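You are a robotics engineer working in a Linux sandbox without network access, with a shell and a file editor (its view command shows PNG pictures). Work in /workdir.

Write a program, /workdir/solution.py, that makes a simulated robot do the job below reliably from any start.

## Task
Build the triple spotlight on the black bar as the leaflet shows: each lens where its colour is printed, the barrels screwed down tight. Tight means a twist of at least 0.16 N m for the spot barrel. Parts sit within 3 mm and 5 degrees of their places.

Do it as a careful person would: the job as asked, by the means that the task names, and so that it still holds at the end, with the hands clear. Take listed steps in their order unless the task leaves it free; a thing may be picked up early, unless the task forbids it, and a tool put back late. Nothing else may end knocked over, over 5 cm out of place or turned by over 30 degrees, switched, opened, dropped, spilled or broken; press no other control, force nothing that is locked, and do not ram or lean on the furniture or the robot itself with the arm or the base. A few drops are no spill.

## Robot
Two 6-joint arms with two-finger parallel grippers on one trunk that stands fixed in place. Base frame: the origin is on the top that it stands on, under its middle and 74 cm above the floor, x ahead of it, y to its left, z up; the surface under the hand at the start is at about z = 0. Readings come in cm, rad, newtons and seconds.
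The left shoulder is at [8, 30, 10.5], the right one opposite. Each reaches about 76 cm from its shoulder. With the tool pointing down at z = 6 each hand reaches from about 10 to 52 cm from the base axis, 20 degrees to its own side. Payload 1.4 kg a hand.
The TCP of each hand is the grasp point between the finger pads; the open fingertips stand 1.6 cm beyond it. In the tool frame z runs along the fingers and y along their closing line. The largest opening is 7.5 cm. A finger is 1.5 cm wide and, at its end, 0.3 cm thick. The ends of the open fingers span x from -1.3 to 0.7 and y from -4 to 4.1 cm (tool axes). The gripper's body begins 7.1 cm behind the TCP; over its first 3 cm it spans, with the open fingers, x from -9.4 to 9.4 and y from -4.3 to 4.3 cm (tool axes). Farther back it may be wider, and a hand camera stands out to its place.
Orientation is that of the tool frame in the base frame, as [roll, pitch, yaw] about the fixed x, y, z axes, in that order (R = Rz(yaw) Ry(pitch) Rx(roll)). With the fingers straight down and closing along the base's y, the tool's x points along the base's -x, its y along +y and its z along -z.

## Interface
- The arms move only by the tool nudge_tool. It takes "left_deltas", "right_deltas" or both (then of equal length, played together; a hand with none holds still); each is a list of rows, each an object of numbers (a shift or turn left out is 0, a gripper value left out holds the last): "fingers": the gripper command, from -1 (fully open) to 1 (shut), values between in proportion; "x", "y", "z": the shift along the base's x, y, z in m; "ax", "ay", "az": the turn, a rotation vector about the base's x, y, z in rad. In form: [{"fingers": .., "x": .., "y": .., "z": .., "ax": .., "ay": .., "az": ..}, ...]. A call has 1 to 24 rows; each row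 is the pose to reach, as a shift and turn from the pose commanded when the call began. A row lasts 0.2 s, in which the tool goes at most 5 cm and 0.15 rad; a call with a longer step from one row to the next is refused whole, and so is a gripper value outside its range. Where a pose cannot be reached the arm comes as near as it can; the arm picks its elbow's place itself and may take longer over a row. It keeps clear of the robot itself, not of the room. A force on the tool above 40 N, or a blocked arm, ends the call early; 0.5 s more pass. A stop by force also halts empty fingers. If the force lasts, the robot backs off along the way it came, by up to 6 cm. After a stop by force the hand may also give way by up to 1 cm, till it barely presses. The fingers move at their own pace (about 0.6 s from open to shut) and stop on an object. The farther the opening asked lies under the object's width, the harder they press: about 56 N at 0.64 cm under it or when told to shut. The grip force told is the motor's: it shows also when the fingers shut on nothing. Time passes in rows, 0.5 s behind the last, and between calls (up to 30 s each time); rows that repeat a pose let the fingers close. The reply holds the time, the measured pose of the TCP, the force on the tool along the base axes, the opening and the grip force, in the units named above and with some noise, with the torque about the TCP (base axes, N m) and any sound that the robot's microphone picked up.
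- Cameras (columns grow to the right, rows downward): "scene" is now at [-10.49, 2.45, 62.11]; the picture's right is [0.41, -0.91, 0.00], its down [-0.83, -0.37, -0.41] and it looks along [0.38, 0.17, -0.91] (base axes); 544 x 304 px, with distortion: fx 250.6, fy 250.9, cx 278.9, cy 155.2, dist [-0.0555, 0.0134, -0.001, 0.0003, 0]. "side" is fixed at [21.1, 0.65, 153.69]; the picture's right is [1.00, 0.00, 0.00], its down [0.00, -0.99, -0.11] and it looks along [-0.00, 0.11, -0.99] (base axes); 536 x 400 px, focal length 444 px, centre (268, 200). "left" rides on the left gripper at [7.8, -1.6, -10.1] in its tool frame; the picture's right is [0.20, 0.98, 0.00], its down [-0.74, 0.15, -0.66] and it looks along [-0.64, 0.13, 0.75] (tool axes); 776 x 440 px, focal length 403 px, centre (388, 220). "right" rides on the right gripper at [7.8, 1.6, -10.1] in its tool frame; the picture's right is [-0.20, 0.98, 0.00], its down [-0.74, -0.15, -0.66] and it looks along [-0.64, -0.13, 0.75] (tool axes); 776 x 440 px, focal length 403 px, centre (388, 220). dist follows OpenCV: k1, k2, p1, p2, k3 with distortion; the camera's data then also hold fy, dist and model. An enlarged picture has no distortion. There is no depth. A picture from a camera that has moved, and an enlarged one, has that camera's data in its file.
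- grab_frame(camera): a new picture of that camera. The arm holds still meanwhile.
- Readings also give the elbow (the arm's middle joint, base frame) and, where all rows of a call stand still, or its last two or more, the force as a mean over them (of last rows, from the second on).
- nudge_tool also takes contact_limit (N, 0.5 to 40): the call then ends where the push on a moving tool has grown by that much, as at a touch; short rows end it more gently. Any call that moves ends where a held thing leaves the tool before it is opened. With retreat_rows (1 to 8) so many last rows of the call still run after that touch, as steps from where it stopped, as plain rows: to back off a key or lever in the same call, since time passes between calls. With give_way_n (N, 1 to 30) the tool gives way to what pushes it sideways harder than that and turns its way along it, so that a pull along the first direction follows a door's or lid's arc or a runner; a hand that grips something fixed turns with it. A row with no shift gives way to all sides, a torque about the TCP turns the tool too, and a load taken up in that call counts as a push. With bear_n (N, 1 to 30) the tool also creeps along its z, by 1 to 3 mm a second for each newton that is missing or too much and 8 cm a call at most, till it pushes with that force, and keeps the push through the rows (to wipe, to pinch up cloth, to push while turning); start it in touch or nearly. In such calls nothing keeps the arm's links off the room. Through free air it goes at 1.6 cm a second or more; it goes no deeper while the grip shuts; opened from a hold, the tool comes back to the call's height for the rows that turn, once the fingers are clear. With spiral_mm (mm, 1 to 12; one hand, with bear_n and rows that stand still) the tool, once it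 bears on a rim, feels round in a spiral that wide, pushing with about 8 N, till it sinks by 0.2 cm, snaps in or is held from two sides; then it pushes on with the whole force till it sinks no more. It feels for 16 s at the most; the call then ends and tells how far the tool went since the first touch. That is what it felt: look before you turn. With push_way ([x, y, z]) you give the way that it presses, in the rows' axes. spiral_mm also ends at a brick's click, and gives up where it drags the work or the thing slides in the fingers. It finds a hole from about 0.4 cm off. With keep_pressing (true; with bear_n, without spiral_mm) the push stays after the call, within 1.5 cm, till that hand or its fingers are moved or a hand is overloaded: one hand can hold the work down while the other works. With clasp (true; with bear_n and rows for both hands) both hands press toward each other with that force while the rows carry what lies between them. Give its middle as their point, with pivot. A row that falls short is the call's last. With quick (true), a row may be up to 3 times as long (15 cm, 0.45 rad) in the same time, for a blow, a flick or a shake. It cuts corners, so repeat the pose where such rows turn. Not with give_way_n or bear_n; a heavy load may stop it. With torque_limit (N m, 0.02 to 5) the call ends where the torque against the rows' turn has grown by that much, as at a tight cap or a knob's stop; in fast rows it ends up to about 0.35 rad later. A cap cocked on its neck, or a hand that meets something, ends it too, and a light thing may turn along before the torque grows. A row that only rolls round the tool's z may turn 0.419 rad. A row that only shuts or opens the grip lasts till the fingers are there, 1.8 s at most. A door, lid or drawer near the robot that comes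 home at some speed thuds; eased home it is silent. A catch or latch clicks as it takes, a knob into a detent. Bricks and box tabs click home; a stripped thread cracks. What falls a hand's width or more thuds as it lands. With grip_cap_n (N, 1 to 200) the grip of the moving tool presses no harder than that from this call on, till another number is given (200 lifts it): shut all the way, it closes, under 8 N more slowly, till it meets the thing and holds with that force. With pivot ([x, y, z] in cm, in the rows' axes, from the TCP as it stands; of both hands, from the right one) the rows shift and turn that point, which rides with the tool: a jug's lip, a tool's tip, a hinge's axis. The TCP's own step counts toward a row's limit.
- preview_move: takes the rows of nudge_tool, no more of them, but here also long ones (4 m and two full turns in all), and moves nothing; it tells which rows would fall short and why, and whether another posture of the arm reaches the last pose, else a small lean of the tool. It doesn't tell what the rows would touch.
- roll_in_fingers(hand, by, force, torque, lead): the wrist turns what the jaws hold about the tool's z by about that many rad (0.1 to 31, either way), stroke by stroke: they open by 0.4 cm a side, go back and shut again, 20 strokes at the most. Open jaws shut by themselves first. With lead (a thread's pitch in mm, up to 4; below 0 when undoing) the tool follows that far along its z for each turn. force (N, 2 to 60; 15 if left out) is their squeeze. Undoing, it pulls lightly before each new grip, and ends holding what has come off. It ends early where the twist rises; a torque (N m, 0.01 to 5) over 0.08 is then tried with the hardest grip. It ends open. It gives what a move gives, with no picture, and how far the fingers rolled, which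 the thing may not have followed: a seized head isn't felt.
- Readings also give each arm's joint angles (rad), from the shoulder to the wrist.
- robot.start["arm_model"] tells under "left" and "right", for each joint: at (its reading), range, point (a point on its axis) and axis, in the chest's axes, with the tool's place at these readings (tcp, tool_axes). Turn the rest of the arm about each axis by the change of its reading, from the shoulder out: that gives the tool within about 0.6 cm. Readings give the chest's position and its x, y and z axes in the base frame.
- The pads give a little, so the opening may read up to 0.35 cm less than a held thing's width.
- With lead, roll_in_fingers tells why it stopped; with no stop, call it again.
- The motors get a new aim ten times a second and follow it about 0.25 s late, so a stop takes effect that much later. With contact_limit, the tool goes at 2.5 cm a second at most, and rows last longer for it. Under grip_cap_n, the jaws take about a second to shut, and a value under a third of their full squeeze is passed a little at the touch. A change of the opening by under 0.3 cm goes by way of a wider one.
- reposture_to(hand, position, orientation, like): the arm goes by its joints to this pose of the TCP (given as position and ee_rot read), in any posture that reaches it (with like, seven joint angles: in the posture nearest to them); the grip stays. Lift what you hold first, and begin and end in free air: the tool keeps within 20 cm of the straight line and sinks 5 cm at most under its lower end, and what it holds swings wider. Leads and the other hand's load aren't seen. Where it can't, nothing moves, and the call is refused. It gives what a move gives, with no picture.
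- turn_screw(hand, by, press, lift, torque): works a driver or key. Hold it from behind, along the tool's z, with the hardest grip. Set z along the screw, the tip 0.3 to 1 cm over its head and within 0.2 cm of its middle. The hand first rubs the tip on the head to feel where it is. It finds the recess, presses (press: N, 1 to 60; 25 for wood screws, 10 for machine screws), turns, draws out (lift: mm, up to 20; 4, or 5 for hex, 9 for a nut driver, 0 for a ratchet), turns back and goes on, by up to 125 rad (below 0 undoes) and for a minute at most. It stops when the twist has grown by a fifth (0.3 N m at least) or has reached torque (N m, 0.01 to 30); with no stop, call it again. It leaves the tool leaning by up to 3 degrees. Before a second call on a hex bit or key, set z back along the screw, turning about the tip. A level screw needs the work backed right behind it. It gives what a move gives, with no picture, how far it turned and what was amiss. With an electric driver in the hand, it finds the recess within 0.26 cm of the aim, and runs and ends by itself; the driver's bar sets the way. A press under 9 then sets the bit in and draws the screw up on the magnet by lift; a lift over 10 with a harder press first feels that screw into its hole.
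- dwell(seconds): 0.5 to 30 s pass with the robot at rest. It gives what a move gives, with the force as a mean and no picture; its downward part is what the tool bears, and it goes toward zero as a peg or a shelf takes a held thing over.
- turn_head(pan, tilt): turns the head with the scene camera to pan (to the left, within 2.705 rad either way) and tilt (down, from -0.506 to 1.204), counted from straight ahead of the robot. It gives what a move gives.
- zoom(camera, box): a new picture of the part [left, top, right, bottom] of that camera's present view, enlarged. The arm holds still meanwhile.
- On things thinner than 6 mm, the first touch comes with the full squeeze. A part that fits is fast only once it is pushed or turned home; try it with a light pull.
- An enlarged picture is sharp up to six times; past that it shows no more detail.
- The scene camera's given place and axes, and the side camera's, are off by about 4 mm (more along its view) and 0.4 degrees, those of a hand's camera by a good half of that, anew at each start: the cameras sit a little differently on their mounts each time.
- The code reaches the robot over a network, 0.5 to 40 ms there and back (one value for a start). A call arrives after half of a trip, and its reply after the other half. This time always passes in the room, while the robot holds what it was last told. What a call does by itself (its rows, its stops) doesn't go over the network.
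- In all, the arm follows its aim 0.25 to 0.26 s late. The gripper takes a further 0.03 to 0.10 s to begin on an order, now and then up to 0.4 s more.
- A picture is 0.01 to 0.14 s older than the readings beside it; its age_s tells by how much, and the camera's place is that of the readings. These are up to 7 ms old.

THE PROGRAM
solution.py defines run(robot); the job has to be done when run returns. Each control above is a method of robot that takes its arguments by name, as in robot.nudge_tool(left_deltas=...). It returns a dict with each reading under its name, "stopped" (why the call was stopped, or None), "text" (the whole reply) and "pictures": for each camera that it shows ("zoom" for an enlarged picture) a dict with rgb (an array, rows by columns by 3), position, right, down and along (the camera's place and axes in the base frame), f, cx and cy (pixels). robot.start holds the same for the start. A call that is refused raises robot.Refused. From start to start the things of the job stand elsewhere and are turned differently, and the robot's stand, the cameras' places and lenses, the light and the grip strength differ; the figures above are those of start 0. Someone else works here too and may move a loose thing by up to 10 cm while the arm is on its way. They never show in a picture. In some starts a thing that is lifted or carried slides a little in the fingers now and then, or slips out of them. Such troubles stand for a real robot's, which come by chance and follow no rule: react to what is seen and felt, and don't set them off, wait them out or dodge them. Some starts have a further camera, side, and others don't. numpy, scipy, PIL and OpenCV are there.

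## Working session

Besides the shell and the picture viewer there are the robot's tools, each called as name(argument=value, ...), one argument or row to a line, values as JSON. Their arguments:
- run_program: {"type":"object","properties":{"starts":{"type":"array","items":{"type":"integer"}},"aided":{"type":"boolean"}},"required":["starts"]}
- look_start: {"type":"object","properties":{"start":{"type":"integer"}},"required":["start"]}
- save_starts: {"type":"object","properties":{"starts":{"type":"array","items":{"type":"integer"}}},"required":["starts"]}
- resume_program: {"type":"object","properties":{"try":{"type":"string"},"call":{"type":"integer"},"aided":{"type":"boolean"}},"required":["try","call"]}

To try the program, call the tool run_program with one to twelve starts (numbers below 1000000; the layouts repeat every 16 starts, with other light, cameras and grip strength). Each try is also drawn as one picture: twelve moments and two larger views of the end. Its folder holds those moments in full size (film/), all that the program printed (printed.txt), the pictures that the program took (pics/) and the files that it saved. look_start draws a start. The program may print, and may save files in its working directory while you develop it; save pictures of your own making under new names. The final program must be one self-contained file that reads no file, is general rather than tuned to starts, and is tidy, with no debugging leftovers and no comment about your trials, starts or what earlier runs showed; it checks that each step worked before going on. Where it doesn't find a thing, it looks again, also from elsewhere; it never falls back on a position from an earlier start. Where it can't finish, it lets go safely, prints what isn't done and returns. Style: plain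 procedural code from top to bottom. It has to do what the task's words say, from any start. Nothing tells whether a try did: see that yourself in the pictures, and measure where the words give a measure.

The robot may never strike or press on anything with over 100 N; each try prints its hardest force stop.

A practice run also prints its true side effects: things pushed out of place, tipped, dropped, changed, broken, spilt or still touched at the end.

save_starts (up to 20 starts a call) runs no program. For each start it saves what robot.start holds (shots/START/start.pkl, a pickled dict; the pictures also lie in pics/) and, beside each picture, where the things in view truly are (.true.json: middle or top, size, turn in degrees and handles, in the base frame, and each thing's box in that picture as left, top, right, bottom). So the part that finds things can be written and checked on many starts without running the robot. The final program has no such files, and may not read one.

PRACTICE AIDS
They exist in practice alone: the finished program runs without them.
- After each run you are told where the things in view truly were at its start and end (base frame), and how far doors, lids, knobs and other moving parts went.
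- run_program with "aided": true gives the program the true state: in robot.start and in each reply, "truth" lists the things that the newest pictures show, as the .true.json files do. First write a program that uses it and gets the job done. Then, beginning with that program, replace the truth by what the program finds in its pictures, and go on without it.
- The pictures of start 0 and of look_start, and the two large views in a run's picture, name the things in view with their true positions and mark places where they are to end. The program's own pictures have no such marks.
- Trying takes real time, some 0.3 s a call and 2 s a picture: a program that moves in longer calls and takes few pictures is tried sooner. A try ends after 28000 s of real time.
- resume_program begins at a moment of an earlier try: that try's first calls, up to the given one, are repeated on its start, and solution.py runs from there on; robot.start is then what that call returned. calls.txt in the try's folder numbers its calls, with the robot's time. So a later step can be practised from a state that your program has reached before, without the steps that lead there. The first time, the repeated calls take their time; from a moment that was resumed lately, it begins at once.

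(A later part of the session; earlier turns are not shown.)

```bash
cd /workdir && cat src/35_find.py src/40_move.py
```

```text
# ---------------------------------------------------------------- finding things in a picture

def ground_points(view, pixels, height):
    """Where the rays through the pixels meet a level plane."""
    rays = np.c_[(pixels - view["centre"]) / view["f"], np.ones(len(pixels))] @ view["pose"][:3, :3].T
    eye = view["pose"][:3, 3]
    return eye + rays * (eye[2] - height) / np.maximum(-rays[:, 2:], 0.3)


def shades(view):
    """Per pixel, how much warmer and how much lighter than the table it is, as logarithms."""
    if "shades" not in view:
        image = np.log(cv2.GaussianBlur(view["rgb"].astype(np.float32), (0, 0), 1.0) + 8)
        image = np.dstack([image[..., 0] - image[..., 2], image.mean(2)])
        brown = image[::4, ::4][np.abs(image[::4, ::4, 0] - 0.5) < 0.28]
        view["shades"] = (image - (np.median(brown, axis=0) if len(brown) > 200 else [0.5, 4.7])).astype(np.float32)
    return view["shades"]


def level_grid(low, high, step, height):
    x, y = np.meshgrid(np.arange(low[0], high[0], step), np.arange(low[1], high[1], step), indexing="ij")
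    return np.dstack([x, y, np.full(x.shape, height)])


def ring_centres(view, radius, height, step=0.15):
    """The places on the table over which a level circle of that size shows, each with its clarity."""
    rows, columns = view["rgb"].shape[:2]
    corners = ground_points(view, np.array([(0, 0), (columns, 0), (0, rows), (columns, rows)], float), height)
    low, high = np.maximum(corners.min(0)[:2], MAP_LOW), np.minimum(corners.max(0)[:2], MAP_HIGH)
    if (high - low).min() < 6:
        return []
    grid = level_grid(low, high, step, height)
    pixels = project(view, grid)
    field = direction_field(sample(view["rgb"], pixels), 1.1) * in_frame(view, pixels)[..., None]
    u, v = np.meshgrid(*[np.arange(-3, 3.01, step)] * 2)
    ring = np.exp(-((np.hypot(u, v) - radius) / step) ** 2)
    clarity = sum(cv2.filter2D(field[..., k], -1, ring / ring.sum() * wave(2 * np.arctan2(v, u)))
                  for k, wave in enumerate((np.cos, np.sin)))
    peaks = (clarity > 0.42) & (clarity == cv2.dilate(clarity, np.ones((9, 9))))
    return list(zip(grid[peaks] * [1, 1, 0], clarity[peaks]))


def probe(view, centre, radius, height, half_arc=3.06):
    """The shades along a level circle, or along the arc of it that faces the camera."""
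    toward = view["pose"][:2, 3] - centre[:2]
    angles = np.arctan2(toward[1], toward[0]) + np.linspace(-half_arc, half_arc, 40)
    points = centre + np.c_[radius * np.cos(angles), radius * np.sin(angles), np.full(40, height)]
    return sample(shades(view), project(view, points)[None])[0]


def looks_like(view, centre, look):
    for place, ranges in look.items():
        warmth, lightness = probe(view, centre, *place).T
        least, lower, middle, upper = np.percentile(lightness, (1, 25, 50, 75))
        measures = dict(warmth=np.median(warmth), lightness=middle, spread=upper - lower, dip=middle - least)
        if not all(low <= measures[name] <= high for name, (low, high) in ranges.items()):
            return False
    return True


def spot_parts(view):
    """The parts that stand on the table in this picture."""
    things = []
    for kind, part in PARTS.items():
        radius, height = part["face"]
        for centre, clarity in ring_centres(view, radius, height):
            whole = in_frame(view, project(view, centre + UP * height), radius * pixels_per_cm(view, centre))
            if whole and np.mean(np.abs(probe(view, centre, extent(kind)[0] + 1.2, 0.0)[:, 0]) < 0.21) > 0.3:
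                things += [dict(kind=kind, colour=colour, pose=upright(centre), clarity=clarity)
                           for (name, colour), look in LOOKS.items() if name == kind and looks_like(view, centre, look)]
    return distinct(things)


def distance(thing, other):
    return np.linalg.norm((thing["pose"] - other["pose"])[:2, 3])


def distinct(things):
    kept = []
    for thing in sorted(things, key=lambda thing: -thing["clarity"]):
        if all(distance(thing, other) > 3.5 for other in kept):
            kept.append(thing)
    return kept


def share_of_views(views, test, height, step):
    """A map of the table: the share of the pictures of each place in which its shade passes the test."""
    grid = level_grid(MAP_LOW, MAP_HIGH, step, height)
    passed, seen = np.zeros((2, *grid.shape[:2]), np.float32)
    for view in views:
        pixels = project(view, grid)
        passed += test(sample(shades(view), pixels)) & in_frame(view, pixels)
        seen += in_frame(view, pixels)
    return passed / np.maximum(seen, 1)


def spot_bar(views, step=0.5):
    """The pose of a dark oblong of the bar's size that has brass at its seats."""
    dark = share_of_views(views, lambda shade: (shade[..., 0] < -0.2) & (shade[..., 1] < 0), BAR_TOP, step)
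    brass = share_of_views(views, lambda shade: shade[..., 0] > 0.3, COLLAR_TOP, step)
    offsets = level_grid((-19, -19), (19.1, 19.1), step, 0.0)
    best = (-np.inf, None)
    for yaw in np.arange(0, np.pi, 0.04):
        x, y, _ = np.abs(offsets @ turn([0, 0, yaw])).transpose(2, 0, 1)
        outside = np.maximum(x - BAR_HALF_LENGTH, y - BAR_HALF_WIDTH)
        from_seat = np.hypot(np.minimum(x, np.abs(x - SEATS[2])), y)
        terms = ((dark, (outside < 0) & (from_seat > 3), 1.0), (dark, np.abs(outside - 1.6) < 1.0, -1.0),
                 (brass, np.abs(from_seat - 2.0) < 0.5, 0.5))
        match = sum(cv2.filter2D(layer, -1, weight * mask / mask.sum()) for layer, mask, weight in terms)
        if match.max() > best[0]:
            cell = np.array(np.unravel_index(match.argmax(), match.shape))
            best = (match.max(), upright((*(MAP_LOW + step * cell), 0), yaw))
    return best[1]


def printed_warmth(view, bar):
    """For each seat, how much warmer (amber) or colder (blue) than the bar the print beside it is."""
    strips = []
    for x in SEATS:
        strip = level_grid((-2.4, 2.8), (2.4, 3.95), 0.07, BAR_TOP).reshape(-1, 3)
        points = carry(bar, np.vstack([strip, strip * [1, -1, 1]]) + [x, 0, 0])
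        pixels = project(view, points)
        seen = in_frame(view, pixels) & ~hidden(points, view["pose"][:3, 3], solids_of("bar", bar), 0.25)
        strips.append(sample(shades(view), pixels[None])[0][seen, 0])
    if min(map(len, strips)) < 500:
        return np.zeros(len(SEATS))
    return np.array([np.percentile(strip, (8, 92)).sum() - 2 * np.median(strip) for strip in strips])


def shows_on_seat(view, bar, seat, kind, leeway):
    """Whether that kind of part is uppermost on a seat. A fitted barrel is not dark inside."""
    looks = [{place: ranges for place, ranges in look.items() if kind != "barrel" or place[0] > 2}
             for (name, _), look in LOOKS.items() if name == kind]
    places = level_grid((-leeway, -leeway), (leeway + 0.1, leeway + 0.1), 0.25, PARTS[kind]["seat"]).reshape(-1, 3)
    return any(looks_like(view, carry(bar, place + [SEATS[seat], 0, 0]), look) for place in places for look in looks)


def overhang_map(views):
    """For each square cm, how far it lies beyond the bare table: under the leaflet, a carton or past an edge."""
    bare = share_of_views(views, lambda shade: (np.abs(shade + [0.04, 0]) < [0.16, 0.65]).all(-1), 0.0, 1.0) > 0.1
    bare = cv2.morphologyEx(bare.astype(np.uint8), cv2.MORPH_OPEN, np.ones((3, 3)))
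    patches = ndimage.label(bare)[0]
    large = np.bincount(patches.ravel())[patches] > 60
    grid = level_grid(MAP_LOW, MAP_HIGH, 1.0, 0.0)
    robot = (clearances(grid.reshape(-1, 3), np.array(robot_columns(None))) < 2).reshape(bare.shape)
    bare = ndimage.distance_transform_edt(~(bare.astype(bool) & large | robot)) <= 5
    bare = ndimage.distance_transform_edt(ndimage.binary_fill_holes(bare)) > 5
    return (ndimage.distance_transform_edt(~bare) - ndimage.distance_transform_edt(bare)).astype(np.float32)


# ---------------------------------------------------------------- moving

def take_readings(reply):
    for hand in HANDS:
        angles = np.array(reply[hand + "_joint angles"])[[0, 1, 3, 4, 5, 6]] - [0, 0, 0, 0, np.pi / 2, 0]
        ARMS[hand].update(read=angles * READING_SIGNS[hand], width=reply[hand + "_grip_width"],
                          twist=reply[hand + "_wrist_torque"][2])
    return reply


def camera_pose(picture):
    left, _, right = np.linalg.svd(np.array([picture["right"], picture["down"], picture["along"]]).T)
    return pose(picture["position"], left @ right)


def set_up_arms(robot):
    """Each arm's record. read: the joints' readings; command: what they were last told; way: how they last turned;
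    still: those that the last run-in held; slant and rise: the readings' error; errors: all earlier values of
    these two; goal: the pose last travelled to; mishaps: the goals at which a step failed.
    """
    for hand in HANDS:
        points = np.array(robot.start["arm_model"][hand]["point"]) + robot.start["chest position"]
        ARMS[hand] = dict(shoulder=np.array([points[0, 0], points[0, 1], points[1, 2]]), slant=np.zeros(3),
                          rise=0.0, errors=[np.zeros(4)], way=np.ones(6), fingers=-1.0, held=None, goal=np.eye(4),
                          still=np.zeros(6, bool), mishaps=[], checked=False)
    take_readings(robot.start)
    for hand in HANDS:
        arm, picture = ARMS[hand], robot.start["pictures"][hand]
        arm["command"] = arm["read"].copy()
        arm["drawn mount"] = inverse(tool_now(hand)) @ camera_pose(picture)
        arm["mount"] = arm["drawn mount"].copy()


def lag(way):
    return np.where(way > 0, LAG_RISING, -LAG_FALLING)


def send(robot, hand, commands, **options):
    """Plays joint commands as rows of the tool's pose, splitting those that are too long."""
    arm = ARMS[hand]
    steps, last = [], arm["command"]
    for command in commands:
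        change = inverse(read_pose(hand, last)) @ read_pose(hand, command)
        count = int(max(np.linalg.norm(change[:3, 3]) / 4.5, np.linalg.norm(turn_vector(change)) / 0.135)) + 1
        steps += list(np.linspace(last, command, count + 1)[1:])
        last = command
    for first in range(0, len(steps), 24):
        origin, rows = read_pose(hand, arm["command"]), []
        for command in steps[first:first + 24]:
            tool = read_pose(hand, command)
            values = np.r_[(tool - origin)[:3, 3] / 100, turn_vector(tool @ inverse(origin)), arm["fingers"]]
            rows.append(dict(zip(("x", "y", "z", "ax", "ay", "az", "fingers"), values.tolist())))
        reply = take_readings(robot.nudge_tool(**{hand + "_deltas": rows}, **options))
        if "out of reach" in reply["text"]:
            reply["stopped"] = "a pose was out of reach"
        arm["command"] = arm["read"].copy() if reply["stopped"] else command
        if reply["stopped"]:
            break
    return reply


def follow(robot, hand, path, free=True, **options):
    """Leads the joints along a path, each command running ahead by the joint's friction.

    In free air, whatever a joint misses at the end corrects the record of its command.
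    """
    arm = ARMS[hand]
    commands, last, run_up = [], arm["read"], np.zeros(6)
    for joints in list(path) + [path[-1]] * 2:
        aim = np.clip(joints, LOW + 0.03, HIGH - 0.03)
        way = np.where(np.abs(aim - last) > 1e-5, np.sign(aim - last), arm["way"])
        run_up = np.where(way == arm["way"], run_up, 0) + np.abs(aim - last)
        commands.append(np.where(run_up > 1e-5, aim + lag(way), arm["command"]))
        arm["way"], last = way, aim
    reply = send(robot, hand, commands, **options)
    if arm["held"] and arm["width"] < arm["held"]["width"] - 1.0:
        kind, arm["held"] = arm["held"]["kind"], None
        raise Setback("a %s slipped out of the %s hand" % (kind, hand))
    if free and reply["stopped"]:
        raise Setback("the %s arm was stopped: %s" % (hand, reply["stopped"]))
    if free:
        miss = arm["read"] - last
        small = np.clip(miss, -0.006, 0.006)
        arm["command"] = arm["command"] + miss - small * np.where(run_up > 0.012, 0.4, 1.0)
    return reply


def nearest_joints(hand, tool, pivot=None):
    """Joints for the pose, leaning the tool outward about the pivot as little as the arm's reach demands."""
    side = turn([0, 0, bearing(hand, tool[:3, 3])]) @ [0, -1.0, 0]
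    for tilt in np.arange(0, 1.0, 0.01):
        joints = joints_for(hand, about(tool[:3, 3] if pivot is None else pivot, turn(side * tilt)) @ tool)
        if joints is not None and joints[3] < upper_limits(joints)[3] - 0.035:
            return joints
    raise Setback("a place is out of the %s arm's reach" % hand)


def straight(hand, start, end, step=2.0):
    twist = turn_vector(end @ inverse(start))
    shift = (end - start)[:3, 3]
    count = int(max(np.linalg.norm(shift) / step, np.linalg.norm(twist) / (0.05 * step))) + 1
    return [nearest_joints(hand, pose(start[:3, 3] + share * shift, turn(share * twist) @ start[:3, :3]))
            for share in np.linspace(0, 1, count + 1)[1:]]


def glide(robot, hand, tool, step=2.0, **options):
    return follow(robot, hand, straight(hand, tool_now(hand), tool, step), **options)


def pinned(hand, joints, fixed, values):
    """Holds some joints at given values. The others keep the TCP, or the part held, in its place.

    Returns the joints and how far the tool leans for it.
    """
    held, tool = ARMS[hand]["held"], read_pose(hand, joints)
    pivot = held["pose"][:3, 3] if held else np.zeros(3)

    def error(trial):
        change = inverse(tool) @ read_pose(hand, trial)
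        return np.r_[carry(change, pivot) - pivot, turn_vector(change)]

    result = np.where(fixed, values, joints)
    jacobian = np.array([error(joints + 1e-4 * step) for step in np.eye(6)[~fixed]]).T / 1e-4
    for _ in range(2):
        result[~fixed] -= np.linalg.lstsq(jacobian, error(result), rcond=None)[0]
    return result, np.linalg.norm(error(result)[3:])


def may_rest(hand, joints, values):
    """Which of the two sticky joints at the shoulder can stay at these values, the others making up for it."""
    return np.array([index < 2 and pinned(hand, joints, np.arange(6) == index, values)[1] < 0.015
                     for index in range(6)])


def run_in(hand, tool, height):
    """A path that ends by coming straight down, each joint either resting or last moving in a known way."""
    arm = ARMS[hand]
    above, final = nearest_joints(hand, raised(tool, height)), nearest_joints(hand, tool)
    arm["still"] = may_rest(hand, above, final)
    resting = arm["still"] & may_rest(hand, final, arm["read"])
    final = pinned(hand, final, resting, arm["read"])[0]
    above = pinned(hand, above, arm["still"], final)[0]
    run_up = (RUN_UP + arm["still"] * [0, 0.02, 0, 0, 0, 0]) * ~resting
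    back = above - np.where(final - above < -1e-4, -run_up, run_up)
    path = straight(hand, tool_now(hand), tool_pose(hand, back))
    path = [pinned(hand, joints, resting, arm["read"])[0] for joints in path]
    return path + list(np.linspace(back, above, 4)) + list(np.linspace(above, final, 5)[1:])


def settle(robot, hand, tool):
    """Comes to rest at a pose in free air. A hand that twice falls short on the same side has met something."""
    last = np.zeros(3)
    for _ in range(3):
        follow(robot, hand, run_in(hand, tool, 0.8))
        miss = (tool_now(hand) - tool)[:3, 3]
        if np.linalg.norm(miss) < 0.7:
            return
        if miss @ last > 0.6:
            break
        last = miss
    raise Setback("the %s hand is held up short of its place" % hand)


def sink_by(robot, hand, depth):
    """Goes on straight down from a run-in, keeping the commands' lead over the joints."""
    arm, tool = ARMS[hand], tool_now(hand)
    path = straight(hand, tool, raised(tool, -depth), 0.25)
    path = [pinned(hand, joints, arm["still"], arm["read"])[0] for joints in path + path[-1:]]
    return send(robot, hand, [joints + arm["command"] - arm["read"] for joints in path])


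def relax(robot, hand):
    """Takes the load off what the hand presses on."""
    send(robot, hand, [ARMS[hand]["read"]] * 2)


def lift(robot, hand, height):
    glide(robot, hand, raised(tool_now(hand), height), 0.8)


def set_opening(robot, hand, width, **options):
    ARMS[hand]["fingers"] = float(np.clip(1 - width / 3.75, -1, 1))
    return send(robot, hand, [ARMS[hand]["command"]] * 3, **options)


class Setback(Exception):
    """A step did not work; it may be tried again from a fresh look."""


# ---------------------------------------------------------------- looking with a hand's camera

def as_view(picture):
    return dict(rgb=picture["rgb"], pose=camera_pose(picture), f=picture["f"],
                centre=np.array([picture["cx"], picture["cy"]]))


def enlarged(robot, camera, middle, half_height):
    """A picture of part of the camera's view, which has no distortion."""
    size = np.array(robot.start["pictures"][camera]["rgb"].shape[1::-1], float)
    half = size / size[1] * np.clip(half_height, size[1] / 12, size[1] / 2)
    middle = np.clip(middle, half, size - half)
    box = np.round(np.r_[middle - half, middle + half]).astype(int).tolist()
    return as_view(robot.zoom(camera=camera, box=box)["pictures"]["zoom"])


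def hand_view(robot, hand, point=None, radius=100.0):
    """A picture from the hand that shows so many cm around the point."""
    arm, whole = ARMS[hand], aim_view(as_view(robot.start["pictures"][hand]), hand)
    point = whole["pose"][:3, 3] + 15 * whole["pose"][:3, 2] if point is None else point
    view = enlarged(robot, hand, project(whole, point), radius * pixels_per_cm(whole, point))
    joints = read_joints(hand, view["pose"] @ inverse(arm["drawn mount"]))
    if joints is not None and np.abs(joints - arm["read"]).max() < 0.05:
        arm["read"] = joints
    return aim_view(view, hand)


def aim_view(view, hand):
    tool = tool_now(hand)
    view.update(pose=tool @ ARMS[hand]["mount"], tool=tool, width=ARMS[hand]["width"])
    return view


def level(hand, view, placed, height=0.0, yaw=None):
    """Corrects the arm's readings so that a thing seen stands upright at its height; gives its pose then."""
    arm, point = ARMS[hand], tool_now(hand)[:3, 3]
    rotation = turn(unit(np.cross(placed[:3, 2], UP)) * lean_of(placed))
    if yaw is not None:
        rotation = turn([0, 0, wrapped(yaw - yaw_of(rotation @ placed[:3, :3]))]) @ rotation
    placed = about(point, rotation) @ placed
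    slant = turn([0, 0, -bearing(hand, point)]) @ turn_vector(rotation @ slant_at(hand, point))
    rise = arm["rise"] + height - placed[2, 3]
    if np.linalg.norm(slant) > 0.22 or abs(rise) > 2.5:
        raise Setback("a sighting does not fit the %s arm's readings" % hand)
    arm.update(slant=slant, rise=rise)
    arm["errors"].append(np.r_[slant, rise])
    aim_view(view, hand)
    return raised(placed, height - placed[2, 3])


def calibrate_mount(robot, hand):
    """Finds how the camera really sits on the hand from the outline of the open fingers."""
    arm = ARMS[hand]
    tool = tool_now(hand)
    view = hand_view(robot, hand, carry(tool, (0, 0, -1)), 5.0)
    del view["tool"]
    seen, merit = locate(view, alone("fingers"), tool, tool[:3, 3], (0.4, 0.008, 0.008))
    if merit > 0.6:
        arm["mount"] = inverse(seen) @ view["pose"]
    return merit > 0.6
```

```bash
cd /workdir && cat src/50_plan.py src/60_map.py
```

```text
# ---------------------------------------------------------------- choosing grasps and ways that are clear

def extent(kind):
    """A part's radius and height."""
    solids = PARTS[kind]["solids"]
    return solids[0][0], 3.6 if kind == "sink" else solids[-1][2]


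def open_width(kind):
    return min(7.5, 2 * extent(kind)[0] + 2.2)


def hand_points(width):
    """Points on the camera, the gripper's body and the fingers, in the tool frame."""
    points = list(itertools.product((6.2, 7.8, 9.4), (-3.2, -1.6, 0, 1.6, 3.2), (-8.2, -11.5)))
    for z, back in ((-7.1, -9.4), (-9.5, -10.0), (-12.0, -10.5), (-14.5, -10.5), (-17.0, -10.0)):
        body = itertools.product(np.linspace(back, 1.5, 6), np.linspace(-4.3, 4.3, 5))
        points += [(x, y, z) for x, y in body if z == -7.1 or x in (back, 1.5) or abs(y) == 4.3]
    for side in (-1, 1):
        corners = finger_points(width, side)
        for a, b in ((0, 1), (1, 2), (2, 3), (3, 4), (2, 5), (4, 5), (5, 8), (6, 7), (7, 8)):
            points += list(np.linspace(corners[a], corners[b], 5))
    return np.array(points)


def robot_columns(working):
    """Standing cylinders (x, y, radius, top) for the head's leaning mast, the arms' bases and the idle arm."""
    columns = [(2.0, 0.0, 5.5, 1.5)] + [(1.5 - 0.25 * z, 0.0, 3.2 + z / 20, z + 4.0) for z in range(0, 40, 4)]
    for hand in HANDS:
        x, y, _ = ARMS[hand]["shoulder"]
        columns.append((x, y, 8.2, 9.6 if hand == working else 45.0))
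        columns += [(x - 0.5, y + side * 6.2, 6.1, 6.4) for side in (-1, 1)]
    return columns


def columns_of(world, hand, without=None):
    """The same for all that stands on the table, except for one loose thing or one stack."""
    columns = robot_columns(hand)
    for thing in world["loose"]:
        (x, y, z), (radius, height) = thing["pose"][:3, 3], extent(thing["kind"])
        columns += [] if thing is without else [(x, y, radius, z + height)]
    if world["bar"] is not None:
        columns += [(*carry(world["bar"], (x, 0, 0))[:2], 4.6, BAR_TOP) for x in np.linspace(-13, 13, 9)]
        for x, stack in zip(SEATS, world["stacks"]):
            top = PARTS[stack[-1]]["seat"] + extent(stack[-1])[1] if stack else COLLAR_TOP
            if stack is not without:
                columns.append((*carry(world["bar"], (x, 0, 0))[:2], 2.8 if "barrel" in stack else 2.4, top))
    return np.array(columns)


def clearances(points, columns):
    sideways = np.hypot(points[:, :1] - columns[:, 0], points[:, 1:2] - columns[:, 1]) - columns[:, 2]
    return np.maximum(sideways, points[:, 2:] - columns[:, 3]).min(1)


def gap_to_upper_arm(hand, joints, points):
    offsets = (carry(read_pose(hand, joints), points) - ARMS[hand]["shoulder"]) @ turn([0, 0, joints[0]]) - [2.0, 0, 0]
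    along = np.array([np.sin(joints[1]), 0, np.cos(joints[1])])
    return np.linalg.norm(offsets - np.clip(offsets @ along, 0, 26.4)[:, None] * along, axis=1).min() - 4.4


def overhang(world, points):
    return sample(world["overhang"], (points[None, :, :2] - MAP_LOW)[..., ::-1] + 0.5)[0]


def crowding(world, hand, joints, points, columns):
    """How near the hand comes to things: a cost, and the least gap.

    What stands past the bare table is either as high as a carton or higher and leaning back.
    """
    gap, points = gap_to_upper_arm(hand, joints, points), carry(tool_pose(hand, joints), points)
    gap = min(gap, clearances(points, columns).min())
    beyond = overhang(world, points) + 2.0
    cost = 0.1 * max(0.0, beyond.max()) + 0.5 * max(0.0, (beyond - 0.4 * points[:, 2]).max())
    cost += 1.5 * np.clip(np.minimum(beyond - 0.5, 2 * (11.0 - points[:, 2])).max(), 0, 4)
    return cost + 1.5 * max(0.0, 1.6 - gap) ** 2, gap


def strain(world, hand, tools, points, columns):
    """What speaks against working at these poses: little room for the joints or around the hand, and mishaps."""
    costs = []
    for tool in tools:
        joints = joints_for(hand, tool)
        if joint_room(joints) < 0.04:
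            return np.inf
        cost, gap = crowding(world, hand, joints, points, columns)
        if gap < -0.5:
            return np.inf
        costs.append(cost + 10 * max(0.0, 0.3 - gap) + 12 * max(0.0, 0.16 - joint_room(joints)) + 0.1 * abs(joints[5]))
    return max(costs) + sum(2.5 * np.exp(-2 * ((tools[0] - mishap)[:3, :3] ** 2).sum())
                            for mishap in ARMS[hand]["mishaps"] if np.linalg.norm((tools[0] - mishap)[:2, 3]) < 10)


def grasp_pose(kind, position, heading, tilt):
    """The tool's pose with the pads' ends on the part's axis and their lowest corner at the part's grip height."""
    rotation = pointing(heading, tilt)
    across = np.clip(0.05 + 0.6 * tilt, -0.2, 0.3)
    corner = FINGER_INNER[0 if tilt > 0 else 1, 0]
    point = position + UP * (PARTS[kind]["tip"] + (corner - across) * np.sin(tilt))
    return pose(point - rotation @ [across, 0, 1.48], rotation)


def grasp_costs(world, hand, kind, position, without, rise):
    """The strain of each tilt and heading at a place and so far above it."""
    points, columns = hand_points(open_width(kind)), columns_of(world, hand, without)
    columns = columns[np.linalg.norm(columns[:, :2] - position[:2], axis=1) < 26]
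    columns = np.vstack([columns, robot_columns(hand)[:1]])
    costs = np.full((len(TILTS), len(HEADINGS)), np.inf)
    for (i, tilt), (j, heading) in itertools.product(enumerate(TILTS), enumerate(HEADINGS)):
        tool = grasp_pose(kind, position, heading, tilt)
        costs[i, j] = strain(world, hand, (tool, raised(tool, rise)), points, columns) + abs(tilt)
    return costs


def seat_position(world, kind, seat):
    return carry(world["bar"], (SEATS[seat], 0, PARTS[kind]["seat"]))


def seat_costs(world, hand, kind, seat):
    """The same at a seat. Looking along the bar, the camera would see little of it past a barrel."""
    position, rise = seat_position(world, kind, seat), PARTS[kind]["depth"] + 1.2
    blindness = (0.6 if kind == "barrel" else 0.1) * np.cos(HEADINGS - yaw_of(world["bar"])) ** 2
    return grasp_costs(world, hand, kind, position, world["stacks"][seat], rise) + 8 * TILTS[:, None] ** 2 + blindness


def cheapest(start, end, steps=None):
    """The best grasp for a move: its cost, tilt and the headings at both ends, so many steps apart if given."""
    steps = range(len(HEADINGS)) if steps is None else steps
    costs = np.array([start + np.roll(end, -step, axis=1) for step in steps])
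    k, i, j = np.unravel_index(costs.argmin(), costs.shape)
    return dict(cost=costs[k, i, j], tilt=TILTS[i], heading=HEADINGS[j], end_heading=HEADINGS[j] + HEADINGS[1] * steps[k])


def free_spots(world, hands, count=4):
    """Bare places on the table that lie well for these hands."""
    places = level_grid((6, -60), (50, 60), 2.0, 0.0).reshape(-1, 3)
    room = np.minimum(clearances(places, columns_of(world, None)), -overhang(world, places) - 2)
    costs = np.maximum(0, 7.5 - room) ** 2 + np.where(room < 4, np.inf, 0)
    for hand in hands:
        costs += 0.15 * np.maximum(0, np.abs(np.linalg.norm((places - ARMS[hand]["shoulder"])[:, :2], axis=1) - 28) - 8) ** 2
    spots = []
    for index in np.argsort(costs):
        if len(spots) < count and costs[index] < np.inf and all(np.linalg.norm(places[index] - s) > 7 for s in spots):
            spots.append(places[index])
    return spots


def direct_move(world, thing, start, end):
    steps = None
    if thing["kind"] in KEYED:
        step = int(round((yaw_of(world["bar"]) - yaw_of(thing["pose"])) / HEADINGS[1]))
        steps = (step, step + len(HEADINGS) // 2)
    return cheapest(start, end, steps)


def choose_move(world, things):
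    """The next move of one of these things: to a seat, or first to a spot from which it is easier to fit."""
    kind = things[0]["kind"]
    seats = [seat for seat, stack in enumerate(world["stacks"]) if kind not in stack]
    at_seat = {(hand, seat): seat_costs(world, hand, kind, seat) for hand in HANDS for seat in seats}
    moves, at_spot = [], []
    for thing, hand in itertools.product(things, HANDS):
        start = grasp_costs(world, hand, kind, thing["pose"][:3, 3], thing, 2.5)
        for seat in [seat for seat in seats if thing["colour"] in (None, world["colours"][seat])]:
            move = dict(thing=thing, hand=hand, seat=seat, spot=None, **direct_move(world, thing, start, at_seat[hand, seat]))
            move["cost"] += 0.0 if len(world["stacks"][seat]) == ORDER.index(kind) else np.inf
            moves.append(move)
            if move["cost"] < 3 or start.min() == np.inf:
                continue
            at_spot = at_spot or [(spot, {side: grasp_costs(world, side, kind, spot, None, 2.5) for side in HANDS})
                                  for spot in free_spots(world, HANDS) + free_spots(world, [hand], count=1)]
            for spot, costs in at_spot:
                onward = min(cheapest(costs[side], at_seat[side, seat])["cost"] for side in HANDS)
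                relay = cheapest(start, costs[hand])
                moves.append({**move, **relay, "spot": spot, "cost": relay["cost"] + onward + 2 + 3 * thing["relays"]})

    def best(thing, seat):
        fitting = [move for move in moves if move["thing"] is thing and move["seat"] == seat]
        return min(fitting, key=lambda move: move["cost"], default=dict(cost=np.inf))

    count = min(len(things), len(seats))
    plans = [[best(thing, seat) for thing, seat in zip(some, order)]
             for some in itertools.combinations(things, count) for order in itertools.permutations(seats, count)]
    plan = min(plans, key=lambda plan: sum(min(move["cost"], 1e3) for move in plan))
    move = min(plan, key=lambda move: move["cost"])
    if move["cost"] == np.inf:
        raise Setback("no %s can be taken to the bar" % kind)
    return move


def cruising_height(hand):
    """The TCP's height at which the hand and its load pass over everything."""
    held = ARMS[hand]["held"]
    return 14.5 + (PARTS[held["kind"]]["tip"] if held else 0)


def at_least(tool, height):
    return raised(tool, max(0.0, height - tool[2, 3]))


def swing_over(hand, start, end, radius, roll):
    """A way between two poses at cruising height. While the arm swings it is drawn in, and the hand may be rolled."""
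    stops = [nearest_joints(hand, start)]
    for tool in (start, end):
        offset = (tool[:3, 3] - ARMS[hand]["shoulder"]) * [1, 1, 0]
        joints = nearest_joints(hand, pose(-unit(offset) * max(0.0, np.linalg.norm(offset) - radius)) @ tool)
        stops.append(joints if roll is None else np.r_[joints[:4], 0.0, roll])
    path = []
    for first, last in zip(stops, stops[1:] + [nearest_joints(hand, end)]):
        length = np.linalg.norm((tool_pose(hand, last) - tool_pose(hand, first))[:3, 3])
        for joints in np.linspace(first, last, int(max(length / 3.2, np.abs(last - first).max() / 0.11)) + 2)[1:]:
            path.append(nearest_joints(hand, at_least(tool_pose(hand, joints), cruising_height(hand))))
    return path


def travel(robot, world, hand, tool):
    """Rises, swings over on the clearest way and comes down to the pose."""
    now, points, columns = tool_now(hand), hand_points(7.5), columns_of(world, hand)
    start, end = at_least(now, cruising_height(hand)), at_least(tool, cruising_height(hand))

    def trouble(way):
        return sum(crowding(world, hand, joints, points, columns)[0] ** 2 + (0.02 if joint_room(joints) > 0.02 else 5)
                   for joints in way)

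    options = itertools.product((99, 44, 38, 32, 26, 20, 15), (None, -1.5, 1.5))
    way = min([swing_over(hand, start, end, radius, roll) for radius, roll in options], key=trouble)
    ARMS[hand]["goal"] = tool
    follow(robot, hand, straight(hand, now, start, 2.5) + way + straight(hand, end, tool))


def around_shoulder(hand, swing, radius, turned=0.0):
    """A pose at a safe height; the swing and the hand's turn count outward."""
    side = np.sign(ARMS[hand]["shoulder"][1])
    position = ARMS[hand]["shoulder"] * [1, 1, 0] + turn([0, 0, side * swing]) @ [radius, 0, 0]
    return pose(position + UP * max(17.0, cruising_height(hand)), pointing(side * (swing + turned)))


def resting_pose(hand):
    return around_shoulder(hand, 1.05, 19.0)


def is_parked(hand):
    return np.linalg.norm(tool_now(hand) - resting_pose(hand)) < 3


def park(robot, world, hand):
    if not is_parked(hand):
        travel(robot, world, hand, resting_pose(hand))


def make_way(robot, world, hand):
    park(robot, world, HANDS[1 - HANDS.index(hand)])
# ---------------------------------------------------------------- mapping the table

def alone(kind):
    return [(kind, np.eye(4))]


def assembly(world):
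    """The bar and all that is fitted to it, as a rigid group."""
    return alone("bar") + [(kind, pose((SEATS[seat], 0, PARTS[kind]["seat"])))
                           for seat, stack in enumerate(world["stacks"]) for kind in stack]


def loads(hands):
    """The kinds and poses of the parts that these hands hold."""
    return [(ARMS[hand]["held"]["kind"], tool_now(hand) @ ARMS[hand]["held"]["pose"])
            for hand in hands if ARMS[hand]["held"]]


def sweep(robot, pans, dips):
    """Enlarged pictures from the head, side by side and one below the other."""
    lens, views = robot.start["pictures"]["scene"], []
    for pan in pans:
        robot.turn_head(pan=pan, tilt=1.01)
        for dip in dips:
            middle = np.array([lens["cx"], lens["cy"] + lens["f"] * np.tan(dip)])
            views.append(enlarged(robot, "scene", middle, 0.22 * lens["f"]))
    return views


def head_view(robot, point, radius):
    """A picture from the head that shows so many cm around the point."""
    robot.turn_head(pan=float(np.arctan2(point[1], point[0] + 10)), tilt=1.01)
    whole = as_view(robot.grab_frame(camera="scene")["pictures"]["scene"])
    return enlarged(robot, "scene", project(whole, point), radius * pixels_per_cm(whole, point))


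def read_colours(world, view, bar):
    warmth = printed_warmth(view, bar)
    if world["colours"] is None and warmth.max() > 0.4 and warmth.min() < -0.25 and abs(np.median(warmth)) < 0.2:
        world["colours"] = [("blue", "white", "amber")[rank] for rank in np.argsort(np.argsort(warmth))]


def find_bar(robot, world, guesses):
    """Brings the bar's pose up to date from the head; gives the picture and the pose that the bar has in it."""
    group = assembly(world)
    for bar in guesses:
        if world["bar"] is not None:
            bar = bar @ upright((0, 0, 0), np.pi * np.round(wrapped(yaw_of(world["bar"]) - yaw_of(bar)) / np.pi))
        view = head_view(robot, carry(bar, (0, 0, 3)), 14)
        bar, merit = locate(view, group, bar, carry(bar, (0, 0, 3)), (1.0, 0.01, 0.04))
        if merit > CONFIRMED:
            world["bar"] = upright(bar[:3, 3] * [1, 1, 0], yaw_of(bar))
            return view, bar
    raise Setback("the bar was not found")


def loose_parts(world, view):
    """The parts in a picture that stand on the bare table, and are neither on the bar nor in a hand."""
    placed = [(kind, world["bar"] @ local) for kind, local in assembly(world)] + loads(HANDS)
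    solids = [solid for kind, member in placed for solid in solids_of(kind, member)]
    things = []
    for thing in spot_parts(view):
        top = carry(thing["pose"], [(0, 0, PARTS[thing["kind"]]["face"][1])])
        if overhang(world, top)[0] < 1.5 and not hidden(top, view["pose"][:3, 3], solids, 0.0)[0]:
            things.append(dict(thing, pose=search_yaw(view, thing["kind"], thing["pose"]), relays=0))
    return things


def parts_near(world, view, place, radius):
    """The loose parts round a place that a hand's picture shows beyond doubt."""
    things = [thing for thing in loose_parts(world, view) if np.linalg.norm((thing["pose"][:3, 3] - place)[:2]) < radius]
    return [thing for thing in things if fit_part(view, thing["kind"], thing["pose"], ABOVE, np.pi / 2)[1] > CERTAIN]


def label(thing):
    return thing["kind"], thing["colour"]


def label_at(world, seat, kind):
    return kind, world["colours"][seat] if kind == "lens" else None


def shortfall(world):
    """For each sort of part, how many more are still to be fitted than are known to be on the table or in a hand."""
    counts = Counter(label_at(world, seat, kind)
                     for seat, stack in enumerate(world["stacks"]) for kind in ORDER[len(stack):])
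    counts.subtract(map(label, world["loose"] + [arm["held"] for arm in ARMS.values() if arm["held"]]))
    return counts


def missing(world):
    return +shortfall(world)


def add_unknown(world, things):
    """Adds those things to the map that are not in it yet."""
    for thing in things:
        if all(distance(thing, known) > (5.5 if label(known) == label(thing) else 3.5) for known in world["loose"]):
            world["loose"].append(thing)


def strike_off_strays(world, view, bar):
    """Corrects the record of a seat whose uppermost part has come off."""
    for seat, stack in enumerate(world["stacks"]):
        if stack and not shows_on_seat(view, bar, seat, stack[-1], 0.25):
            left_over = shortfall(world)[label_at(world, seat, stack[-1])] < 0
            if left_over or len(stack) > 1 and shows_on_seat(view, bar, seat, stack[-2], 0.0):
                stack.pop()
                world["turned"][seat], world["tight"][seat] = 0.0, False


def find_on_seats(world, view, bar):
    """A missing part may have been dropped onto its seat. A barrel stays there; others are to be fitted anew."""
    for seat, stack in enumerate(world["stacks"]):
        for kind, colour in [label_at(world, seat, kind) for kind in ORDER[len(stack):][:1]]:
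            if (kind, colour) in missing(world) and shows_on_seat(view, bar, seat, kind, 0.75):
                placed = upright(seat_position(world, kind, seat), yaw_of(bar))
                if kind == "barrel":
                    stack.append(kind)
                else:
                    world["loose"].append(dict(kind=kind, colour=colour, pose=placed, relays=0))


def vantage(robot, world, hand, tool):
    """A pose beside the given one from which the camera sees most of the bar past the fingers and their load."""
    held, view = ARMS[hand]["held"], as_view(robot.start["pictures"][hand])
    points, columns, options = hand_points(7.5), columns_of(world, hand), []
    for back, side in itertools.product((0, 2.5, 5), (0, -5, 5)):
        option = pose(tool[:3, :3] @ (back, side, 0) * [1, 1, 0]) @ tool
        view.update(pose=option @ ARMS[hand]["mount"], tool=option, width=ARMS[hand]["width"])
        edges = visible_edges(view, assembly(world), world["bar"], [(held["kind"], option @ held["pose"])] if held else [])
        seen = in_frame(view, project(view, edges[:, :3]), 50).sum()
        options.append((min(strain(world, hand, [option], points, columns), 9) - 2 * np.log(seen + 1), option))
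    return min(options, key=lambda option: option[0])[1]


def look_for_colours(robot, world):
    for hand, turned in itertools.product(HANDS, (-np.pi / 2, np.pi / 2)):
        tool = pose(carry(world["bar"], (0, 0, 18)), pointing(yaw_of(world["bar"]) + turned))
        if world["colours"] is None and joint_room(joints_for(hand, raised(tool, -8))) > 0.1:
            make_way(robot, world, hand)
            travel(robot, world, hand, vantage(robot, world, hand, tool))
            view = hand_view(robot, hand)
            if sight_bar(world, hand, view, 1, FAR, assembly(world)):
                read_colours(world, view, world["bar"])
    if world["colours"] is None:
        raise Setback("the colours on the bar could not be read")


def survey(robot, world):
    """Maps the table from the head. A part that does not show is taken from the last map, or sought by hand."""
    views = sweep(robot, np.linspace(-1.2, 1.2, 5) + 0.2 * np.sin(2.0 * world["setbacks"]), (-0.29, 0.0, 0.29))
    world["overhang"] = overhang_map(world["first views"] + views)
    bar_view, bar = find_bar(robot, world, [bar for bar in (spot_bar(views), world["bar"]) if bar is not None])
    earlier = world["loose"] or distinct([thing for view in world["first views"] for thing in loose_parts(world, view)])
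    world["loose"] = distinct([thing for view in views for thing in loose_parts(world, view)])
    read_colours(world, bar_view, bar)
    look_for_colours(robot, world)
    strike_off_strays(world, bar_view, bar)
    for thing in earlier:
        if label(thing) in missing(world):
            add_unknown(world, [thing])
    find_on_seats(world, bar_view, bar)
    for lookout, hand in itertools.product(LOOKOUTS, HANDS):
        if missing(world) and not ARMS[hand]["held"]:
            make_way(robot, world, hand)
            travel(robot, world, hand, around_shoulder(hand, *lookout))
            add_unknown(world, parts_near(world, hand_view(robot, hand), tool_now(hand)[:3, 3], 35))
```

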